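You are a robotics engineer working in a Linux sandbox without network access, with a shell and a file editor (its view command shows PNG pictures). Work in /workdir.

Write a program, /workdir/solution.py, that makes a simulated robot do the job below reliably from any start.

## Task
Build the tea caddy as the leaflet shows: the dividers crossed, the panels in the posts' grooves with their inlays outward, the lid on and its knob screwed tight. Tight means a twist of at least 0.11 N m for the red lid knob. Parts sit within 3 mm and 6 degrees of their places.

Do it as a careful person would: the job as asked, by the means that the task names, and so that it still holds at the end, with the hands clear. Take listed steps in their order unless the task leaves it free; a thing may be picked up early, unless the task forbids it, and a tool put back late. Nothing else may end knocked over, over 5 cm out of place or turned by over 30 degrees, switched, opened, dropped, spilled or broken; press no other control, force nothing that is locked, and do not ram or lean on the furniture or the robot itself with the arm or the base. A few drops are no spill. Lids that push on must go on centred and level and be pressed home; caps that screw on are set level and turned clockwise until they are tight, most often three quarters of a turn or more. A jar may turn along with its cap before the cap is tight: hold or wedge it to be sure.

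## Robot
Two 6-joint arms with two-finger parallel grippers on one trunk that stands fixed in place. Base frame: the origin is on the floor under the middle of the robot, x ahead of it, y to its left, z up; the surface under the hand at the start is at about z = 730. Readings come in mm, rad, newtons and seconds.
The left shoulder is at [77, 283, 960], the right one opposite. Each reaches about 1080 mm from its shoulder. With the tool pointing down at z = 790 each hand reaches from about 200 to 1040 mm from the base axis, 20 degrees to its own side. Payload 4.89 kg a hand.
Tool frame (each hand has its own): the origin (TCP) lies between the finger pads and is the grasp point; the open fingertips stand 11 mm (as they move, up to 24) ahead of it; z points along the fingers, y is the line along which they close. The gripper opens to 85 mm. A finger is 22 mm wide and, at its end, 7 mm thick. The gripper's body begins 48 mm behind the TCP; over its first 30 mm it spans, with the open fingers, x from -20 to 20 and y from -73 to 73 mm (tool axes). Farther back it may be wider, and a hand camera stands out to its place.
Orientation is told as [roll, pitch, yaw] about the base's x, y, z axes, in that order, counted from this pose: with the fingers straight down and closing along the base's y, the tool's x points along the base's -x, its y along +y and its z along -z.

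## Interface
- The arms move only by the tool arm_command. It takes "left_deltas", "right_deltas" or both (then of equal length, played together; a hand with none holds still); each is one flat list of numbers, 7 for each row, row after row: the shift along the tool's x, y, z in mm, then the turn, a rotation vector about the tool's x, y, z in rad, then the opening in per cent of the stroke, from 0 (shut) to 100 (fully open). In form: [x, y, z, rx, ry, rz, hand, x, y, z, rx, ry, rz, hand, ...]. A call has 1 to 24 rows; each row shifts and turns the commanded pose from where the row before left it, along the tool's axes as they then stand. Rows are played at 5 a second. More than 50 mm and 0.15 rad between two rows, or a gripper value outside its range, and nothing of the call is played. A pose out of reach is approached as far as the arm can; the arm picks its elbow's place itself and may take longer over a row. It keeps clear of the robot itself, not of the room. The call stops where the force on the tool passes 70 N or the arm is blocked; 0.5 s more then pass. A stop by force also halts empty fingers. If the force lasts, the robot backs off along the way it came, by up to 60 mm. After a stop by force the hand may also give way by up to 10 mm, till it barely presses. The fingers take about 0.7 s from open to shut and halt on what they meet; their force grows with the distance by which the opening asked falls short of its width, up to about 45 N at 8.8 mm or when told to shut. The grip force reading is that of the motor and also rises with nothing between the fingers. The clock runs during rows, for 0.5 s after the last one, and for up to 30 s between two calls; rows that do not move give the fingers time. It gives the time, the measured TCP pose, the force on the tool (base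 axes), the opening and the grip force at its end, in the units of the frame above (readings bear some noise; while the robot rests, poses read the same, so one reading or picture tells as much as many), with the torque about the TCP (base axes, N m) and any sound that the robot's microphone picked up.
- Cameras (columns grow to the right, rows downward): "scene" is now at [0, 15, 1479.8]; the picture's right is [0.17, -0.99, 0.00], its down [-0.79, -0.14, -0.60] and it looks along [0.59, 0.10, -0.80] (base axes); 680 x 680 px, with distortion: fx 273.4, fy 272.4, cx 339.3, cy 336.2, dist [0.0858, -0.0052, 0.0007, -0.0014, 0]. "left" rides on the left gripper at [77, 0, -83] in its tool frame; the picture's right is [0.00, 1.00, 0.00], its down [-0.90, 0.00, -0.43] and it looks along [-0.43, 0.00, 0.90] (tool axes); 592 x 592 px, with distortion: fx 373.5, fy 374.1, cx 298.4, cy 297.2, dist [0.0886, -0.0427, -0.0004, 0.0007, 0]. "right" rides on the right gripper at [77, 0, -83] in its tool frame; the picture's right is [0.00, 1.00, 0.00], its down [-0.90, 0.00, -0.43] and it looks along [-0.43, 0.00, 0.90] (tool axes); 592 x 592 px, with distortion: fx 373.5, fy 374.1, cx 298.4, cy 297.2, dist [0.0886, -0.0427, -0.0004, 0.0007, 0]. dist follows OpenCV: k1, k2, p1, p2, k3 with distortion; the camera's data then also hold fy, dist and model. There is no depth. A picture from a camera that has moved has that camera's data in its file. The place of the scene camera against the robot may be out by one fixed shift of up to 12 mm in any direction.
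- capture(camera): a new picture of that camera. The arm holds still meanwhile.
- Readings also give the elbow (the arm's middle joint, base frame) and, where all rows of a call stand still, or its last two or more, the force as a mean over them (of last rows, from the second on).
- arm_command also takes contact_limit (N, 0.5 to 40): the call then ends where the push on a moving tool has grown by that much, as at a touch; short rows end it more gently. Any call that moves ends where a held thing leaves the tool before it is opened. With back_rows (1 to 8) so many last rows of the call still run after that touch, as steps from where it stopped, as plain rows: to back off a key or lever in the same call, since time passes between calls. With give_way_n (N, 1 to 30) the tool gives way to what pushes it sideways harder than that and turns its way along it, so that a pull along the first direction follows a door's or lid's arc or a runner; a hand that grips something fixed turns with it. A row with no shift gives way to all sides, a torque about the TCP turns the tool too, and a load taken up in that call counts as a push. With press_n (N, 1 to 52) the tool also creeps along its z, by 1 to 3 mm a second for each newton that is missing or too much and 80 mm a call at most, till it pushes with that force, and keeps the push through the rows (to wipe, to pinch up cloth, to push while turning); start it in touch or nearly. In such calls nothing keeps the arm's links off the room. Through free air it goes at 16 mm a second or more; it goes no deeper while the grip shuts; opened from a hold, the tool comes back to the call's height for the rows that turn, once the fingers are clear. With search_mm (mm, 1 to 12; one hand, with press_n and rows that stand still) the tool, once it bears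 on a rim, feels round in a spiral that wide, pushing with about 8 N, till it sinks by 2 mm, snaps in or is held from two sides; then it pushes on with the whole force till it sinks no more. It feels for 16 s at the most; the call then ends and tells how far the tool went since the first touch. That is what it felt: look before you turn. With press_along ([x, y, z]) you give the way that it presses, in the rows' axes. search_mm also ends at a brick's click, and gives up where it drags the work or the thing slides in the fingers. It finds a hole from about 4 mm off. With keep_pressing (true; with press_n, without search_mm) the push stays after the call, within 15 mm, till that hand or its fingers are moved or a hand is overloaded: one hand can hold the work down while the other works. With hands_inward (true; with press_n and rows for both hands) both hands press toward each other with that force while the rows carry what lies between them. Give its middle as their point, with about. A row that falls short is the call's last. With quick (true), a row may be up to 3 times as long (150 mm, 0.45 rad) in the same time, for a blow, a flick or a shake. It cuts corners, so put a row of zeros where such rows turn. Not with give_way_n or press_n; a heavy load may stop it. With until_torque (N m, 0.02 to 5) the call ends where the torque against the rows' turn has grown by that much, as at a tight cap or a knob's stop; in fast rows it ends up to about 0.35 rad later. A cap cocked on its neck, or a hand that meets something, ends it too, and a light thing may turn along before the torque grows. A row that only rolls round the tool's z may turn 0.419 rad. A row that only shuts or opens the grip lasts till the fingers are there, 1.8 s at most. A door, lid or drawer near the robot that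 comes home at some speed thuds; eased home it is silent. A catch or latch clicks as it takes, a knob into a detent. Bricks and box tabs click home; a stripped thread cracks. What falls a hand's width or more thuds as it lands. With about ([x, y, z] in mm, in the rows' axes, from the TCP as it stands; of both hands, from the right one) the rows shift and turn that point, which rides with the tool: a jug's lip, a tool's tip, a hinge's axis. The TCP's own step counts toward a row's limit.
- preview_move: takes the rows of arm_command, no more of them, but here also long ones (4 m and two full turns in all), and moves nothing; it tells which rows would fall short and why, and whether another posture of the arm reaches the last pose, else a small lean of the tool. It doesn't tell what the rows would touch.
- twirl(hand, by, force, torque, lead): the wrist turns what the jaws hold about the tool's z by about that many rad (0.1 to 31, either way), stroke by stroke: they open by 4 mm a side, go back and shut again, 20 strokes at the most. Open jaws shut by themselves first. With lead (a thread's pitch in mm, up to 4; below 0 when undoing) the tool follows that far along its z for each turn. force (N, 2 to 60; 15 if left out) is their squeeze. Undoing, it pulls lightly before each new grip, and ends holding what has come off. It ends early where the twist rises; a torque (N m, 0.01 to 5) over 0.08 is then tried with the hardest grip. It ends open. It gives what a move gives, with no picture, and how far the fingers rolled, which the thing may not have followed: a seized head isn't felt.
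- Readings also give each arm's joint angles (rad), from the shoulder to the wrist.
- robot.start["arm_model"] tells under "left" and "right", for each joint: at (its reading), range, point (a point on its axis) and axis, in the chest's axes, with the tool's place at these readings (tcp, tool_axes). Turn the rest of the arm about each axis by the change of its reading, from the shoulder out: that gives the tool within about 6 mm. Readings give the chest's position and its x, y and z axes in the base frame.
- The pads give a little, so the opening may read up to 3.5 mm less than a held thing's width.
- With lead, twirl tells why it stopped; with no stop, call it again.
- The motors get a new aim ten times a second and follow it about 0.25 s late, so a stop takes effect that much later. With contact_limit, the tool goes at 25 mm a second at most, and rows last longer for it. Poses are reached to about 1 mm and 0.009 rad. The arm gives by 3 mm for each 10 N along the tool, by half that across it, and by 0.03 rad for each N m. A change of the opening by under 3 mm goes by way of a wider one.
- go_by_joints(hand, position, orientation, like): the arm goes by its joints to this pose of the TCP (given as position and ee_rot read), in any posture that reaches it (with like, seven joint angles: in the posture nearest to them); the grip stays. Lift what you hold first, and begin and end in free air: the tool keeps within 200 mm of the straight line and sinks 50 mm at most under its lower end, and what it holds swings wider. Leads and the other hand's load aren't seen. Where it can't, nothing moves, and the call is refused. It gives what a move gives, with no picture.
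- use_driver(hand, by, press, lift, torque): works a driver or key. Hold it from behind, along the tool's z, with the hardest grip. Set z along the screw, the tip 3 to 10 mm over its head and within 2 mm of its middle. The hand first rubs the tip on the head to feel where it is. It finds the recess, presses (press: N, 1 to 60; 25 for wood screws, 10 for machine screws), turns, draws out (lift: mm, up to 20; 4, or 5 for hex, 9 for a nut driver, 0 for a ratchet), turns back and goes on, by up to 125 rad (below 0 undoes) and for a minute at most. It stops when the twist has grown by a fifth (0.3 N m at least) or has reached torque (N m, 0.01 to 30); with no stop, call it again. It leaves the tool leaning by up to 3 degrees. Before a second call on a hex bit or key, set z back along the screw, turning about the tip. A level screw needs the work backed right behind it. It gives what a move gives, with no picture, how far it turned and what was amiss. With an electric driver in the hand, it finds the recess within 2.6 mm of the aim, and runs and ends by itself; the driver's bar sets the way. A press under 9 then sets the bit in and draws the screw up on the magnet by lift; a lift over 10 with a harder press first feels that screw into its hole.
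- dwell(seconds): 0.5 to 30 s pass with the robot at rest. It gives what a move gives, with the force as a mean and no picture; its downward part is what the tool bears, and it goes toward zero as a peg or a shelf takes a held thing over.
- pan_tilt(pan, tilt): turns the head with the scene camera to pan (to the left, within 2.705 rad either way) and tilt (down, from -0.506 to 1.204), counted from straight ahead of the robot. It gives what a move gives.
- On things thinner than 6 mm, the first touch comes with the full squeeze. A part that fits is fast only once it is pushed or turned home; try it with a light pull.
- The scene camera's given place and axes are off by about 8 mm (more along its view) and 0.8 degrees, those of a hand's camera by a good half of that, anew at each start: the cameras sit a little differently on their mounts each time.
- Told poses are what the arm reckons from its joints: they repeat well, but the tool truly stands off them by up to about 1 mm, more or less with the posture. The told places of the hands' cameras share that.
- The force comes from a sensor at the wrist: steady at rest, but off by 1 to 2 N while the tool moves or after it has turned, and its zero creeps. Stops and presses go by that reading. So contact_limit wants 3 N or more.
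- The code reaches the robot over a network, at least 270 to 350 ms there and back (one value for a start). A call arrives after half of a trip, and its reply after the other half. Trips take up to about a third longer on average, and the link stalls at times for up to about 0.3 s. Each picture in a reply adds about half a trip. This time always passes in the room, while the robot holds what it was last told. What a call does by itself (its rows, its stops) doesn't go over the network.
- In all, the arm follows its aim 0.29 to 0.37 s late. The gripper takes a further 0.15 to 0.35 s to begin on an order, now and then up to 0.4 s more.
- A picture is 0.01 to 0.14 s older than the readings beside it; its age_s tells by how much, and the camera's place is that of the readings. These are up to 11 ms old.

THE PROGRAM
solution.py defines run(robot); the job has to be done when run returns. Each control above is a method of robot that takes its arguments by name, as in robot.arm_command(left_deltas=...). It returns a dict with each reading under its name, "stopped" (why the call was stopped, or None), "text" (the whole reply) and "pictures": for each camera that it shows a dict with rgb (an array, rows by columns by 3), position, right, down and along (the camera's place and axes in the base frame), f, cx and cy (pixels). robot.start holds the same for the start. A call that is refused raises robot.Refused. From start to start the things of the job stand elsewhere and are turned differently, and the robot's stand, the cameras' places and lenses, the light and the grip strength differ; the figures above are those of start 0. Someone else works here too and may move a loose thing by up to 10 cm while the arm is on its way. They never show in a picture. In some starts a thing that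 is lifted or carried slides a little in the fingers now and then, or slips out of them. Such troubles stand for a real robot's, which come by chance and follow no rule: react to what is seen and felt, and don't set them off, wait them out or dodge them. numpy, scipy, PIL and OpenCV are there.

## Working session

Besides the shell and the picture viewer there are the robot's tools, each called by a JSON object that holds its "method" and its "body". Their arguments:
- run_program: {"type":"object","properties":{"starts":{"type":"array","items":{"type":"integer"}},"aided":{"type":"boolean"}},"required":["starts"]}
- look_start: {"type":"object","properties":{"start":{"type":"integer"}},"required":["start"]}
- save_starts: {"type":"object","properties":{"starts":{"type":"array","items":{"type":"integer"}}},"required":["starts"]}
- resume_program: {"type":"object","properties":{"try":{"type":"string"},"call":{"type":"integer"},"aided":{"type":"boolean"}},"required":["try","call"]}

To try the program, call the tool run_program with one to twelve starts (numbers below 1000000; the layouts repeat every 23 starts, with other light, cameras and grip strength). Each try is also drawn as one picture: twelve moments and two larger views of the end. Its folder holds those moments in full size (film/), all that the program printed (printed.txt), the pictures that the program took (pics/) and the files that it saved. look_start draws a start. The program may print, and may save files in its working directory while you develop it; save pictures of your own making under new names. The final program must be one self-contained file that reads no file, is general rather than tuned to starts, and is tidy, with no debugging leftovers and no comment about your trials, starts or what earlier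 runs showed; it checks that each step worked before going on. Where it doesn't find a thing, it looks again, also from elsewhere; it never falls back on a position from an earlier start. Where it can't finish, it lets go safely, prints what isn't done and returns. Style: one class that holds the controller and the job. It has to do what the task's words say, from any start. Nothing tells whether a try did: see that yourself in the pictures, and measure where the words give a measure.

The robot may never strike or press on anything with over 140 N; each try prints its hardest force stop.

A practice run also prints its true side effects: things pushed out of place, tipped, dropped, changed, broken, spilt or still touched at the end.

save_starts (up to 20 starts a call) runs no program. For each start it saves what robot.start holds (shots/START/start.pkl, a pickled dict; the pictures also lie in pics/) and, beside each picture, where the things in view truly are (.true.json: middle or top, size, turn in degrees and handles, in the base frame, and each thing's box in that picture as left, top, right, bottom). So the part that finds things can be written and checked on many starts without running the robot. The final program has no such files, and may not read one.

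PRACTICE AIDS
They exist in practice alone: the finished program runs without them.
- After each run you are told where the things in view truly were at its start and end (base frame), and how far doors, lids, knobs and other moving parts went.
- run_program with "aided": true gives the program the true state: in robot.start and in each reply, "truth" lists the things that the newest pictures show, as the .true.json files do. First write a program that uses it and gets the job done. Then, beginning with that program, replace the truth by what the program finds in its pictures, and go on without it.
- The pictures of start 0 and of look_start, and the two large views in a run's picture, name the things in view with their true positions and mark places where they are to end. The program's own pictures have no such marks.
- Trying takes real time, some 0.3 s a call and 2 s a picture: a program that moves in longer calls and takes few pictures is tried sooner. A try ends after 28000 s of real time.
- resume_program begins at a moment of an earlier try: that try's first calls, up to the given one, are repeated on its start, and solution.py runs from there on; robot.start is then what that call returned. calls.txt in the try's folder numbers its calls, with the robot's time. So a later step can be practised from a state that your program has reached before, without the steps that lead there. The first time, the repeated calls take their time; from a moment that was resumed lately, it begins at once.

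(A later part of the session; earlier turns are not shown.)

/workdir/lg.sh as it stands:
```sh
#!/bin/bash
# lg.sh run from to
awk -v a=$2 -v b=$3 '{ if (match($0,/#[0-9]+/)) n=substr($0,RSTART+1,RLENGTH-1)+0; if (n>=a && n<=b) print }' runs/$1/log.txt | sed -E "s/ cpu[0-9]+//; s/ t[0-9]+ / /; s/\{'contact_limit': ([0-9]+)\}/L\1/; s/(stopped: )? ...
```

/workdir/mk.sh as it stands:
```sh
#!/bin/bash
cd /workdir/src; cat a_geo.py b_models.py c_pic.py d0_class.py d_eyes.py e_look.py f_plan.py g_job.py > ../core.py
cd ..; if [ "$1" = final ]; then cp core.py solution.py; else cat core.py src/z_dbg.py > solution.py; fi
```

View /workdir/m1.png

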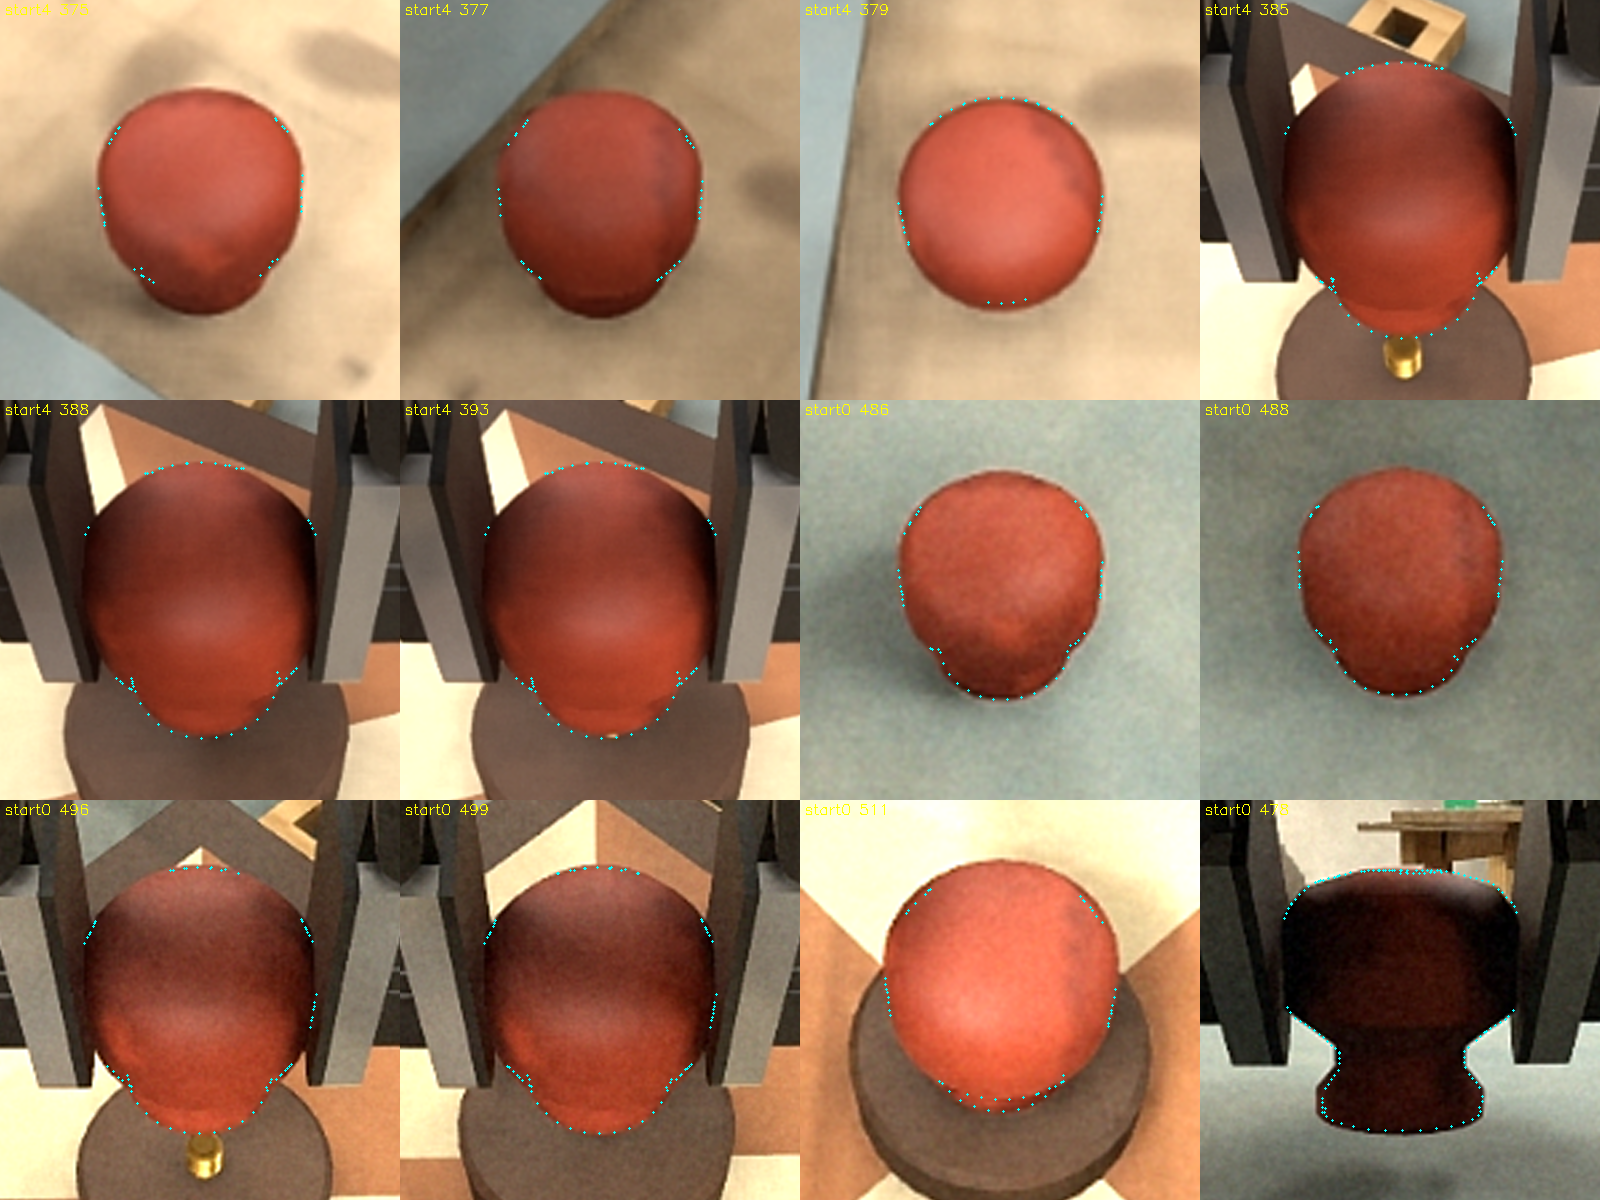

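```bash
cd /workdir; sed -i 's/s\/(stopped: )?the force on the tool changed by as much as was asked.{0,16}\/TOUCH\//s\/stopped in row ([0-9]+) .{12,14} the force on the tool changed by[ a-z]* (held|tool)\/TOUCH\\1 \\2\/; s\/ gap [0-9.]+ (TOUCH|held)\/ \\1\//' lg.sh; grep -n "==\|MISHAP" runs/012_start15/log.txt | cut -c1-100; n=$(grep "== an upper" runs/012_start15/log.txt | tail -1| grep -o '#[0-9]*' | tr -d '#'); ./lg.sh 012_start15 $((n-22)) $((n+72)) 150 | grep -v "sway"
```

```text
18:#31 t49 cpu18 == a lower divider
36:#51 t102 cpu18 == a lower divider
54:#69 t135 cpu19 == an upper divider
82:#102 t191 cpu20 == an upper divider
95:   #118 t224 cpu21 MISHAP Mishap('the divider does not reach its seat')
104:   #129 t245 cpu22 MISHAP Mishap('the divider does not reach its seat')
163:   #219 t384 cpu24 MISHAP Mishap('the divider does not go in')
176:   #242 t427 cpu25 MISHAP Mishap('the divider slipped out of the fingers')
178:   #246 t433 cpu26 MISHAP Mishap('no way was found to grasp the divider')
179:   #246 t433 cpu27 MISHAP Mishap('no way was found to grasp the divider')
 #80 track divider [0.01 0.13 -0.04] [-0.03 0.07 0.03] seen True n 94 q 0.39 TRUTH d [0.2 -0.3 0.2] yaw 135.0 tilt 180
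 #83 align 3 [-0.28 0.18 -42.9] [-0.12 -0.09 -0.07] foot [-0.31 0.22] aim [0. 0.22]
 #84 play 12 L4 F [0.2, 0.7, -0.5] gap 4.8 held [-0.21 0.11 -22.8] [-0.12 -0.09 -0.07]
 #84 align 0 [-0.21 0.11 -22.8] [-0.12 -0.09 -0.07] foot [-0.24 0.15] aim [0. 0.22]
 #85 play 11 L4 F [-0.1, -0.3, 0.4] TOUCH7 held [-0.14 0.46 -19.6] [-0.12 -0.09 -0.07]
 #87 track divider [-0. 0.17 -0.08] [-0.01 0.05 -0.] seen True n 93 q 0.43 TRUTH d [0.8 -0. -0.1] yaw 135.0 tilt 180
 #90 align 3 [0.13 0.52 -22.69] [-0.02 -0.13 -0.51] foot [0.08 0.53] aim [0. 0.72]
 #91 play 11 L4 F [-1.1, -0.3, 1.2] TOUCH7 held [-0.01 0.81 -19.79] [-0.02 -0.13 -0.51]
 #93 align 1 [-0.36 -0.43 -22.58] [-0.3 0.22 0.02] foot [-0.28 -0.32] aim [-0. -0.28]
 #94 play 11 L4 F [0.2, 0.5, 0.5] gap 4.8 held [-0.22 -0.57 -7.28] [-0.3 0.22 0.02]
 #96 align 2 [0.42 0.02 -7.31] [0.27 -0.58 0.04] foot [0.21 -0.07] aim [0. -0.]
 #97 play 6 L4 F [0.0, -0.2, -0.1] gap 4.8 held [-0.22 -0.33 -1.51] [0.27 -0.58 0.04]
 #98 play 6 L5 F [0.1, 0.0, 0.2] TOUCH6 held [-0.21 -0.07 0.01] [0.33 -0.24 0.05]
 #98 seated [-0.21 -0.07 0.01] [0.33 -0.24 0.05]
 #102 track divider [-0.35 -0.13 -0.12] [0.3 -0.13 -0.21] seen True n 107 q 0.44 TRUTH d [0.5 -0.3 0.3] yaw 135.0 tilt 180
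 #102 check [-0.35 -0.13 -0.12] [0.3 -0.13 -0.21] True
#102 == an upper divider
 #102 pick divider [-324.75 138.91 3.83] [-179.51 0.17 -0.16] REST [160. 38. 4.] [155.9 -89.97 -0.] w 5.0 tcp [21. -0. -25.] lean 22>23 roll 43>4 reac
 #104 track divider [-0.38 -0.23 0.03] [-0.06 -0.14 0.1] seen True n 167 q 0.36 TRUTH d [0.2 -0.1 -0.1] yaw -135.0 tilt 180
 #106 play 11 L7 F [0.5, 0.0, 0.5] gap 19.6 tool [0.1 -0.78 -0.69] [0. -0. -0.]
 #107 gap 4.8
 #110 track divider [4.91 -0.12 -2.36] [0. 1.15 -0.01] seen True SHIFT n 92 q 0.36 TRUTH d [-3.7 0.7 9.5] yaw 165.0 tilt 174
 #111 align 1 [-0.26 0.24 -89.] [0.28 0.46 -0.25] foot [-0.1 0.14] aim [0. 0.]
 #112 play 17 L7 F [-1.7, 0.9, 4.9] gap 4.8 held [0.12 -0.13 -11.27] [0.27 -0.11 -0.25]
 #113 track divider [5.42 -0.16 2.9] [-0.05 5.41 -0.08] seen True SHIFT n 27 q 0.32 TRUTH d [-10. 2.2 5.7] yaw 165.0 tilt 177
 #115 align 2 [-0.04 0.19 -3.38] [0.51 0.14 0.25] foot [0.01 0.01] aim [0. 0.]
 #116 play 8 L5 F [0.0, 0.3, 1.3] TOUCH4 held [-0.51 0.21 -3.36] [0.41 -0.21 0.25]
 #117 play 8 L8 F [0.1, -0.6, 1.0] TOUCH5 held [-0.51 0.21 -3.36] [0.41 -0.21 0.25]
 #118 play 8 L12 F [0.4, -0.5, 1.0] TOUCH8 held [-0.56 0.1 -3.47] [0.41 -0.27 0.31]
 #118 MISHAP Mishap('the divider does not reach its seat')
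 #121 track divider [0.41 -0.1 -2.42] [0.01 5.52 0.02] seen True SHIFT n 92 q 0.37 TRUTH d [-10.2 2.7 6.5] yaw 165.0 tilt 180
 #122 align 1 [-0.6 0.34 -96.15] [-0.27 0.34 0.2] foot [-0.48 0.43] aim [0. 0.]
 #123 play 18 L7 F [0.3, 1.0, 4.3] gap 4.8 held [-0.55 0.53 -10.55] [-0.27 0.34 0.2]
 #124 track divider [0.11 -0.01 0.1] [0.04 0.12 0.05] seen True n 92 q 0.34 TRUTH d [-11.1 2.7 6.3] yaw 165.0 tilt 175
 #126 align 2 [-1.05 -0.08 -5.83] [0.13 -1.31 0.05] foot [-1.5 -0.13] aim [0. 0.]
 #127 play 10 L5 F [1.0, -0.1, 1.3] TOUCH6 held [0.04 -0.21 -6.11] [-0.15 -1.25 -0.15]
 #128 play 10 L8 F [0.1, 0.5, 1.6] TOUCH6 held [1.02 -0.62 -6.16] [-0.2 -1.08 -0.24]
 #129 play 10 L12 F [0.4, 0.4, 1.9] TOUCH8 held [1.18 -0.82 -6.16] [-0.11 -1.08 -0.18]
 #129 MISHAP Mishap('the divider does not reach its seat')
 #132 track divider [-8.2 0.42 3.38] [0. -1.41 -0.07] seen True SHIFT n 88 q 0.47 TRUTH d [-0.4 0.9 2.9] yaw 135.0 tilt 179
 #133 align 1 [0.51 0.21 -92.83] [0.38 0.87 -0.16] foot [0.81 0.08] aim [0. 0.]
 #134 play 17 L7 F [0.0, 0.2, -0.4] gap 4.8 held [0.01 0.14 -9.43] [0.38 0.87 -0.16]
 #135 track divider [0.01 -0.03 -0.01] [-0.03 0.03 0.04] seen True n 87 q 0.43 TRUTH d [-0.7 0.8 3.5] yaw 135.0 tilt 176
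 #137 align 2 [-0.33 -0.27 -4.7] [0.18 -0.44 -0.11] foot [-0.49 -0.33] aim [0. 0.]
 #138 play 9 L5 F [0.4, 0.2, 0.8] TOUCH7 held [0.22 -0.32 -2.08] [-0.01 -0.16 -0.12]
 #139 play 7 L8 F [0.7, -0.5, 1.7] TOUCH7 held [0.27 -0.39 -2.03] [0.08 -0.04 -0.06]
 #140 play 7 L12 F [0.0, -0.5, 1.4] TOUCH7 held [0.21 -0.36 -2.16] [-0.25 0.13 -0.11]
 #140 seated [0.21 -0.36 -2.16] [-0.25 0.13 -0.11]
 #147 recognise divider 2 [360.13 259.95 -5.24] [127.39 -126.99 -0.21] up [-0. 0. -1.] seen True TRUTH d [-0.1 0.1 -0.1] yaw 135.0 tilt 180
 #147 pick divider [360.13 259.95 -5.24] [127.39 -126.99 -0.21] final w 5.0 tcp [0. 0. -26.] lean 0>0 roll -6>-39 reach 742>555
 #149 track divider [0.17 -0.13 0.02] [0.05 0.01 0.02] seen True n 92 q 0.33 TRUTH d [-0.4 0.2 -0.1] yaw 135.0 tilt 180
 #151 play 12 L7 F [-0.3, -0.6, 0.5] gap 19.2 tool [-0.14 0.71 0.7] [-0. 0. -0.]
 #152 gap 4.8
 #155 track divider [0.14 0.11 -0.01] [0.01 0.14 -0.02] seen True n 85 q 0.45 TRUTH d [0.3 -0.3 0.8] yaw 135.0 tilt 180
 #155 align 0 [-0.2 -0.42 -74.62] [-0.24 0.2 0.14] foot [-0.13 -0.33] aim [0. 0.]
 #156 play 6 L7 F [-0.1, 0.1, 0.5] gap 4.8 held [-0.64 -0.49 -45.32] [-0.25 0.31 0.15]
 #157 track divider [0.14 0.16 -0.06] [0.02 0.12 -0.03] seen True n 85 q 0.46 TRUTH d [0.6 0.6 0.7] yaw 135.0 tilt 180
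 #160 align 3 [-0.08 0.59 -42.77] [-0.52 0.57 0.13] foot [0.11 0.78] aim [0. -0.37]
 #161 play 12 L4 F [-0.4, 0.0, 0.4] gap 4.8 held [-0.56 0.31 -23.17] [-0.52 0.46 0.13]
 #162 align 1 [-0.04 -0.67 -22.07] [-0.24 0.06 0.13] foot [-0.02 -0.59] aim [0. -0.37]
 #163 play 11 L4 F [-0.9, 0.5, 0.7] TOUCH5 held [0.1 -0.39 -19.87] [-0.24 0.06 0.13]
 #165 track divider [0.08 0.18 0.09] [0. 0.14 -0.01] seen True n 85 q 0.45 TRUTH d [0.8 -0.2 -0.] yaw 135.0 tilt 180
 #167 align 2 [0.22 0.19 -23.03] [0.63 -0.31 0.15] foot [0.11 -0.03] aim [0. 0.13]
 #168 play 11 L4 F [-0.6, -0.6, -0.2] TOUCH5 held [0.22 0.19 -20.23] [0.63 -0.31 0.15]
 #172 align 3 [0.15 -0.72 -22.33] [-0.17 0.78 0.15] foot [0.42 -0.65] aim [-0. -0.87]
 #173 play 10 L4 F [0.2, -0.1, 0.7] TOUCH6 held [-0.12 -0.86 -20.13] [-0.17 0.5 0.14]
 #174 align 0 [0.64 -0.43 -23.03] [-0.17 0.61 0.14] foot [0.85 -0.37] aim [0.6 -0.37]
```

```bash
cd /workdir/src; wc -l *.py; cat mk.sh; cat a_geo.py b_models.py
```

```text
  118 a_geo.py
  303 b_models.py
  107 c_pic.py
  130 d0_class.py
  231 d_eyes.py
  124 e_look.py
  116 f_plan.py
  293 g_job.py
   96 z_dbg.py
 1518 total
"""Build the tea caddy of the leaflet with one arm and the camera on its hand.

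Every thing is a box model with a 4x4 pose in the robot's base frame (mm, rad). Things are found
by their colours and measured by their edges; grasps are searched against the same models.
"""
from itertools import islice, product
from types import SimpleNamespace as Record

import cv2
import numpy as np
from numpy.linalg import inv, norm
from scipy.spatial.transform import Rotation

X, Y, Z = np.eye(3)
QUARTER = np.pi / 2
DEGREE = np.pi / 180


# ---------------------------------------------------------------- geometry

def frame(at=(0, 0, 0), turn=(0, 0, 0)):
    """Poses from places and rotation vectors; either may be a stack."""
    at, turn = np.broadcast_arrays(np.asarray(at, float), np.asarray(turn, float))
    pose = np.tile(np.eye(4), at.shape[:-1] + (1, 1))
    turns = Rotation.from_rotvec(turn.reshape(-1, 3).copy()).as_matrix()
    pose[..., :3, :3] = turns.reshape(at.shape + (3,))
    pose[..., :3, 3] = at
    return pose


def spins(axis, count):
    """Turns about an axis in even steps round the circle."""
    return frame(turn=np.outer(np.arange(count) * 2 * np.pi / count, axis))


def products(first, second):
    """Every pose of one stack followed by every pose of another."""
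    return (np.reshape(first, (-1, 1, 4, 4)) @ np.reshape(second, (-1, 4, 4))).reshape(-1, 4, 4)


def turn_of(matrix):
    return Rotation.from_matrix(matrix[..., :3, :3]).as_rotvec()


def placed(pose, points):
    return points @ np.swapaxes(pose[..., :3, :3], -1, -2) + pose[..., None, :3, 3]


def moved(pose, shift=(0, 0, 0), turn=(0, 0, 0)):
    """A pose shifted, and turned about its own origin, along the base's axes."""
    result = frame(pose[..., :3, 3] + shift, turn)
    result[..., :3, :3] = result[..., :3, :3] @ pose[..., :3, :3]
    return result


def gap_between(first, second):
    """Distance and angle from one pose to another."""
    return norm(first[:3, 3] - second[:3, 3]), norm(turn_of(inv(first) @ second))


def unit(vectors):
    return vectors / (norm(vectors, axis=-1, keepdims=True) + 1e-9)


def dot(first, second):
    return (first * second).sum(-1)


def grid(*values):
    return np.stack(np.meshgrid(*values, indexing="ij"), -1).reshape(-1, len(values)).astype(float)


def box(*spans):
    """The map from the cube -1..1 onto a box; a span is (low, high) or a half size."""
    low, high = np.array([(-s, s) if np.isscalar(s) else sorted(s) for s in spans], float).T
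    return frame((low + high) / 2) @ np.diag([*(high - low) / 2, 1])


CORNERS = grid((-1, 1), (-1, 1), (-1, 1))


def heights(boxes):
    """Lowest and highest z of each box."""
    half = abs(boxes[..., 2, :3]).sum(-1)
    return boxes[..., 2, 3] - half, boxes[..., 2, 3] + half


def inside(boxes, points):
    return (abs(placed(inv(boxes), points)) < 1).all(-1).any(0)


def beyond(spans, points):
    """How far points lie outside a rectangle; below 0 within it."""
    return (abs(points[..., :2] - np.mean(spans, 1)) - np.ptp(spans, 1) / 2).max(-1)


def hidden(boxes, eye, points):
    """Which points lie behind or well inside a box as seen from the eye."""
    to_cube, core = inv(boxes), 1 - 0.25 / norm(boxes[:, None, :3, :3], axis=2)
    start = placed(to_cube, points)
    way = placed(to_cube, eye[None]) - start + 1e-12
    one, other = (-core - start) / way, (core - start) / way
    enter, leave = np.minimum(one, other).max(-1), np.maximum(one, other).min(-1)
    return ((leave > np.maximum(enter, 0)) & (enter < 1)).any(0)


def clearance(first, second, most=20.0):
    """Least gap between two sets of boxes, by separating axes; below 0 where they overlap."""
    size = [norm(boxes[:, :3, :3], axis=(1, 2)) for boxes in (first, second)]
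    apart = norm(first[:, None, :3, 3] - second[:, :3, 3], axis=-1)
    i, j = np.nonzero(apart < size[0][:, None] + size[1] + most)
    a, b = np.swapaxes(first[i, :3, :3], 1, 2), np.swapaxes(second[j, :3, :3], 1, 2)
    axes = unit(np.hstack([a, b, np.cross(a[:, :, None], b[:, None]).reshape(-1, 9, 3)]))
    spread = abs(axes @ np.swapaxes(np.hstack([a, b]), 1, 2)).sum(-1)
    gaps = abs(dot(axes, (first[i, :3, 3] - second[j, :3, 3])[:, None])) - spread
    return np.where(spread > 0.1, gaps, -np.inf).max(1).min(initial=most)


# ---------------------------------------------------------------- models of the things

# Each colour from light to shade: logarithms of green, red / green and blue / green, less the board's.
COLOURS = {
    "board": [(0.05, 0, 0), (-0.45, 0.01, -0.02)],
    "pale": [(0.5, 0.11, -0.12), (0.2, 0.16, -0.18), (-0.25, 0.19, -0.23)],
    "paper": [(0.4, 0.08, -0.03), (0.05, 0.1, -0.05)],
    "dark": [(-0.45, 0.26, -0.12), (-0.8, 0.32, -0.19), (-1.2, 0.38, -0.27), (-1.8, 0.37, -0.25)],
    "green": [(-0.22, -0.16, -0.15), (-0.33, -0.28, -0.23)],
    "orange": [(-0.03, 0.4, -0.3), (-0.4, 0.47, -0.38), (-0.8, 0.52, -0.45)],
    "red": [(-0.45, 0.69, -0.18), (-0.8, 0.8, -0.25), (-1.3, 0.9, -0.35)],
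    "yellow": [(0, 0.22, -0.7), (-0.7, 0.3, -0.8)],
    "black": [(-1, 0.04, -0.02), (-1.7, 0.07, -0.04)],
}
BEVEL = 0.15


def line(start, end, least=8, step=6.0):
    """Rows of a point and the direction there; short edges get more than their share."""
    start, end = np.asarray(start, float), np.asarray(end, float)
    count = least + int(norm(end - start) / step)
    points = start + np.outer((np.arange(count) + 0.5) / count, end - start)
    return np.hstack([points, np.tile(unit(end - start), (count, 1))])


def loop(corners):
    return np.vstack([line(a, b) for a, b in zip(corners, np.roll(corners, 1, 0))])


def square(half, z, x=0, y=0):
    return loop(placed(spins(Z, 4), np.array([[half, half, z]]))[:, 0] + (x, y, 0))


def ring(radius, z):
    around = spins(Z, max(8, int(3 * radius)))
    return np.hstack([around[:, :3, 0] * radius + z * Z, around[:, :3, 1]])


def drum(radius, span):
    """Four boxes that together nearly fill a cylinder."""
    return list(spins(Z, 8)[:4] @ box(0.92 * radius, 0.38 * radius, span))


def ridges(boxes):
    """The outer edges of a body made of boxes."""
    boxes, found = np.array(boxes), []
    for solid, axis in product(boxes, range(3)):
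        along, *across = np.roll(solid[:3, :3].T, -axis, 0)
        sides = grid((-1, 1), (-1, 1))
        outward = sides @ unit(np.array(across))
        for middle, out in zip(solid[:3, 3] + sides @ across, outward):
            edge = line(middle - along, middle + along)
            filled = sum(inside(boxes, edge[:, :3] + 0.05 * way) for way in outward)
            found.append(edge[filled == 1] - [*BEVEL * out, 0, 0, 0])
    return np.vstack(found)


def skin(profile):
    """Rows of a point and the normal there, on a turned body of (radius, z) corners."""
    corners = [(radius, 0, z) for radius, z in profile]
    rows = np.vstack([line(a, b, 1, 0.8) for a, b in zip(corners, corners[1:])])
    around = spins(Z, 48)
    both = placed(around, rows[:, :3]), placed(around, np.cross(Y, rows[:, 3:]))
    return np.concatenate(both, -1).reshape(-1, 6)


def model(boxes, edges=(), spots=(), curved=np.zeros((0, 6)), **more):
    """spots: pairs of a colour and the points that show it, the most telling first."""
    colours = [list(COLOURS).index(name) for name, points in spots for _ in points]
    return Record(boxes=np.array(boxes), edges=np.vstack([np.zeros((0, 6)), *edges]), curved=curved,
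                  spots=np.vstack([np.zeros((0, 3))] + [points for _, points in spots]),
                  colours=np.array(colours, int), **more)


def base_model():
    """The caddy's base. The middle of its top face is the origin of the whole jig."""
    spans = (-48, -21.75), (-16.25, 16.25), (21.75, 48)
    pads = [box(a, b, (0, 5)) for a in spans for b in spans]
    plate = [box(80, 80, (-16, 0))]
    edges = ridges(plate + pads)
    holes = [square(6.25, 0, x, y) for x, y in grid((-60, 60), (-60, 60))]
    felt = (-44, -26, -11, 11, 26, 44)
    rim = placed(spins(Z, 4), grid((55, 76), (-76, -40, 0, 40), [0])).reshape(-1, 3)
    return model(plate + pads, [edges[edges[:, 2] > -1], *holes],
                 [("green", grid(felt, felt, [5])), ("dark", rim)])


BOARD_TOP, TABLE_TOP, RAIL_HEIGHT = -16.0, -25.0, 9.0
BOARD, TABLE = ((-400, 400), (-110, 190)), ((-660, 524), (-182, 420))
RACK_ROWS = (-65, 3, 71, 139)
RACKS = {"divider": Record(x=-325, length=12, gap=3.2, width=11),
         "panel": Record(x=-185, length=35, gap=4.2, width=12)}


def jig_model():
    """The table and the work board with its chocks, racks and sockets."""
    board = box(*BOARD, (TABLE_TOP, BOARD_TOP))
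    fittings = list(spins(Z, 4) @ box((80, 90.5), 25, (BOARD_TOP, BOARD_TOP + 7)))
    fittings += [frame((x, 145, BOARD_TOP)) @ box(16, 16, (0, 11)) for x in (-90, -30, 30, 90)]
    for rack, y, side in product(RACKS.values(), RACK_ROWS, (-1, 1)):
        rail = box(rack.length, (side * rack.gap, side * rack.width), (0, RAIL_HEIGHT))
        fittings.append(frame((rack.x, y, BOARD_TOP)) @ rail)
    return model([box(*TABLE, (TABLE_TOP - 30, TABLE_TOP)), board, *fittings])


def leaflet_model():
    """A sheet that leans back from the middle of its foot line."""
    lean = frame(turn=-27 * DEGREE * X)
    face = placed(lean, grid((-200, -130, -60, 0, 60, 130, 200), [0], (8, 60, 140, 220, 285)))
    around = np.vstack([grid(np.linspace(-200, 200, 9), [-10], [0]), grid((-225, 225), (0, 20, 40), [0])])
    return model([lean @ box(225, (-5, 10), (0, 305)), box(225, (0, 193), (0, 2))],
                 spots=[("paper", face), ("pale", around)])


FLIPS = frame(turn=np.pi * np.array([0 * X, X, Y, Z]))
UP = dict(zip(("z", "-z", "x", "-x", "y", "-y"),
              frame(turn=QUARTER * np.array([0 * X, 2 * X, -Y, Y, X, -X]))))
# A part is found with one of its rests up, as it is or as an alike; it is put down on its stands.
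PLATE_RESTS = {"rests": ("z", "y"), "stands": ("z", "-z", "y", "-y")}


def divider_model():
    """Slots up; x runs along it and y through it."""
    prongs = (-55.5, -22), (-16, 16), (22, 55.5)
    boxes = [box(55.5, 2.5, (-20, -0.4))] + [box(span, 2.5, (-0.4, 20)) for span in prongs]
    return model(boxes, [ridges(boxes)],
                 [("orange", grid((0, -53, -38, 38, 53), [0], (0, -17, -8, 8, 17)))],
                 half=np.array([55.5, 2.5, 20]), alike=FLIPS[:2], **PLATE_RESTS)


def panel_model():
    """The inlay is on the -y face."""
    boxes = [box(54.5, 3.5, 28)]
    inlay = loop(np.array([(32.3, -3.5, 0), (0, -3.5, 17), (-32.3, -3.5, 0), (0, -3.5, -17)]))
    spots = np.vstack([grid((0, -20, 20), [0], (24, -24)), grid((-42, 42, -52, 52), [0], (0, -25, 25))])
    return model(boxes, [ridges(boxes), inlay], [("pale", spots)],
                 half=np.array([54.5, 3.5, 28]), alike=FLIPS[[0, 3]], **PLATE_RESTS)


def post_model():
    """Tenon down, grooves in the +x and +y faces."""
    body = (-23, 33)
    boxes = [box((-11, 5), (-11, 5), body), box((3.9, 11), (3.9, 11), body), box(6, 6, (-33, -23)),
             box((5, 11), (-11, -3.9), body), box((-11, -3.9), (5, 11), body)]
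    spots = np.vstack([grid([0], [0], (0, -30)), grid((-8.5, 8.5), (-8.5, 8.5), (-20, -3, 14, 30))])
    return model(boxes, [ridges(boxes)], [("dark", spots)],
                 half=np.array([11, 11, 33]), alike=products(FLIPS[:2], spins(Z, 4)), rests=("z", "x"),
                 stands=("z", "x", "-x", "y", "-y"))


def lid_model():
    """Cream triangles toward +x and -x; the stud's tip is the top."""
    plate = [box(75, 75, (-10.75, -2)), box(48.5, 48.5, (-17.5, -10.75))]
    seams = [line((18 * a, 18 * b, -2), (60 * a, 60 * b, -2)) for a, b in grid((-1, 1), (-1, 1))]
    wedge = np.array([(45, 0, -2), (56, 0, -2), (56, 48, -2), (56, -48, -2), (36, 28, -2), (36, -28, -2)])
    wedges = placed(spins(Z, 4), wedge)
    rim = placed(spins(Z, 4), grid([67], (-67, -20, 20), [-2])).reshape(-1, 3)
    return model(plate + drum(22, (-2, 9.5)) + [box(2.5, 2.5, (9.5, 17.5))],
                 [ridges(plate[:1]), square(60, -2), ring(21.8, 9.3), *seams],
                 [("dark", [(16, 0, 9.5), *rim]), ("pale", np.vstack(wedges[::2])),
                  ("orange", np.vstack(wedges[1::2]))],
                 half=np.array([75, 75, 17.5]), alike=FLIPS[:1], rests=("z",), stands=("z",))


def knob_model():
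    """Foot down."""
    profile = [(10.5, -15), (10.5, -12.5), (8.2, -9.5), (8, -7), (11, -4), (14, -2), (15, 0.5),
               (15, 8), (13.7, 11), (11, 13.5), (6, 14.8), (0, 15)]
    spots = np.vstack([[(0, 0, 3), (0, 0, 13)], ring(12.5, 4)[::5, :3], ring(7, -13)[::5, :3]])
    boxes = (drum(15, (0, 8.5)) + drum(13.5, (-2, 11)) + drum(11, (-4, 13.5)) + drum(8, (-15, 14.3))
             + drum(10.5, (-15, -12.5)))
    return model(boxes, [ring(10.3, -14.8), ring(3.3, -15)],
                 [("red", spots)], skin(profile), half=np.array([15, 15, 15]), alike=FLIPS[:1],
                 rests=("z", "-z", "x"), stands=("z", "x"))


BASE, JIG, LEAFLET = base_model(), jig_model(), leaflet_model()
PARTS = {"lid": lid_model(), "panel": panel_model(), "divider": divider_model(),
         "post": post_model(), "knob": knob_model()}
KNOB_SEAT = 24.5 * Z                              # the tight knob's middle in the lid's frame
THREAD, PITCH = 4.0, 1.0                          # the stud's threaded length and its lead


def leaflet_step(name, kind, place, turn, alike, gates=()):
    """A part's poses on the base, and how high above them it must pass narrow openings."""
    poses = frame(turn=turn * QUARTER * Z) @ frame(place) @ alike
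    return Record(name=name, kind=kind, poses=poses, gates=gates, crossing=len(gates) > 1)


STEPS = (
    [leaflet_step("a lower divider", "divider", (0, 19, 20), turn, FLIPS[[0, 3]], [5]) for turn in (0, 2)]
    + [leaflet_step("an upper divider", "divider", (0, 19, 20), turn, FLIPS[1:3], [40, 20, 5])
       for turn in (1, 3)]
    + [leaflet_step("a post", "post", (-60, -60, 23), turn, FLIPS[:1], [10]) for turn in range(4)]
    + [leaflet_step("a panel", "panel", (0, -60, 28), turn, FLIPS[[0, 2]], [56]) for turn in (2, 0, 1, 3)]
    + [leaflet_step("the lid", "lid", (0, 0, 66.75), 0, FLIPS[[0, 3]], [7]),
       leaflet_step("the knob", "knob", 66.75 * Z + KNOB_SEAT, 0, spins(Z, 24))])


# ---------------------------------------------------------------- model of the robot

DOWN = frame(turn=np.pi * Y)
CAMERA = frame((77, 0, -83), -25.5 * DEGREE * Y) @ frame(turn=QUARTER * Z)
STROKE = 85.0


def fingertip(gap):
    """How far the fingertips stand ahead of the TCP."""
    return 23.6 - 57.15 * (1 - np.cos(np.arcsin(gap / 114.3 - 0.11)))


def finger_boxes(gap):
    tip, half = fingertip(gap), gap / 2
    finger = np.array([box(11, (half, half + 7.5), (tip - 19, tip)),
                       box(11, (half, half + 14), (tip - 38, tip - 19)),
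                       box(14, (half, half + 31), (tip - 58, tip - 38)),
                       box(20, (0, 63 + gap / 8), (-78, -48))])
    return products(spins(Z, 2), finger)


HAND_BOXES = np.array([box(38, 38, (-150, -66)), box(45, 45, (-295, -150)),
                       box((-56, -30), 17, (-105, -66)), CAMERA @ box(23, 23, (-32, 1))])


def arm_at(tools, side):
    """The places of the arm's joints for TCP poses, and whether it can take them."""
    shoulder = np.array([60, 420 * side, 960.0])
    fingers, thumb = tools[..., :3, 2], tools[..., :3, 0]
    wrist = tools[..., :3, 3] - 242 * fingers
    out = wrist - shoulder
    radius = np.maximum(norm(out[..., :2], axis=-1), 135)
    heading = np.arctan2(out[..., 1], out[..., 0]) + side * np.arcsin(134 / radius)
    ahead = np.stack([np.cos(heading), np.sin(heading), 0 * heading], -1)
    across = np.cross(Z, ahead)
    link = np.cross(fingers, across)
    knuckle = wrist - 100 * unit(link)
    cuff = knuckle + 134 * side * across
    reach = norm(cuff - shoulder, axis=-1)
    rise = (np.arctan2(cuff[..., 2] - shoulder[2], dot(cuff - shoulder, ahead))
            + np.arccos(np.clip((425 ** 2 - 392 ** 2 + reach ** 2) / (850 * reach), -1, 1)))
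    elbow = shoulder + 425 * (np.cos(rise)[..., None] * ahead + np.sin(rise)[..., None] * Z)
    roll = np.arctan2(dot(np.cross(link, thumb), fingers), -dot(link, thumb))
    able = ((reach < 810) & (reach > 160) & (radius > 260) & (rise < QUARTER + 0.55)
            & (abs(roll) < 167 * DEGREE) & (norm(link, axis=-1) > 0.4))
    return Record(joints=(wrist, knuckle, cuff, elbow), heading=heading, roll=roll, reach=reach, able=able)


def link_boxes(tool, side):
    """Boxes round the wrist and the forearm."""
    joints, boxes = arm_at(tool, side).joints, []
    for start, end in zip(joints, joints[1:]):
        way = unit(end - start)
        swing = np.cross(X, way)
        turn = unit(swing) * np.arctan2(norm(swing), way[0])
        boxes.append(frame(start, turn) @ box((-50, norm(end - start) + 50), 50, 50))
    return np.array(boxes)


def lean_of(tools):
    return np.arccos(np.clip(-tools[..., 2, 2], -1, 1))


def tool_line(start, end, side):
    """Poses in row-sized steps from start to end, the wrist rolling the way that it can."""
    def flat(tool):
        tilt = unit(np.cross(-Z, tool[:3, 2])) * lean_of(tool)
        arm = arm_at(tool, side)
        yaw, near = turn_of(frame(turn=-tilt) @ tool @ DOWN)[2], arm.heading + arm.roll
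        return np.array([*tool[:3, 3], *tilt[:2], near + (yaw - near + np.pi) % (2 * np.pi) - np.pi])

    a, b = flat(start), flat(end)
    count = int(max(norm((b - a)[:3]) / 42, norm((b - a)[3:]) / 0.125)) + 1
    steps = np.linspace(a, b, count + 1)[1:]
    return frame(steps[:, :3], steps[:, 3:] * (1, 1, 0)) @ frame(turn=steps[:, 5:] * Z) @ DOWN


def grips(width, closings, anchors, final=(), bite=8.0, angles=spins(Y, 24)):
    """Grasps of one width: the TCP in the part's frame, from all round each closing line.

    The anchor lies between the pads, bite mm behind the fingertips. Only the anchors named in
    final serve to fit the part; all of them serve to move it or to turn it over.
    """
    around = products(closings, angles) @ frame((bite - fingertip(width)) * Z)
    return [Record(pose=frame(anchor) @ pose, width=width, final=index in final, anchor=np.array(anchor))
            for index, anchor in enumerate(anchors) for pose in around]


def plate_grips(half):
    edge = grid((0, -15, 15, -30, 30, -45, 45), [0], (half[2] - 9, 9 - half[2]))
    return (grips(2 * half[1], spins(Z, 2), edge, final=(0, 1), angles=spins(Y, 48))
            + grips(2 * half[2], UP["y"] @ spins(Z, 2), grid((0, -38, 38), [0], [0]), bite=0))


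GRIPS = {
    "divider": plate_grips(PARTS["divider"].half),
    "panel": plate_grips(PARTS["panel"].half),
    "post": (grips(22, spins(Z, 4), grid([0], [0], (22, 5, -12)), final=[0], bite=10)
             + grips(66, UP["y"] @ spins(Z, 2), [(0, 0, 0)])),
    "lid": grips(44, spins(Z, 24), [(0, 0, 4)], final=[0], bite=3.5, angles=DOWN),
    "knob": grips(30, spins(Z, 24), [(0, 0, 4)], final=[0]),
}

cat: mk.sh: No such file or directory
```

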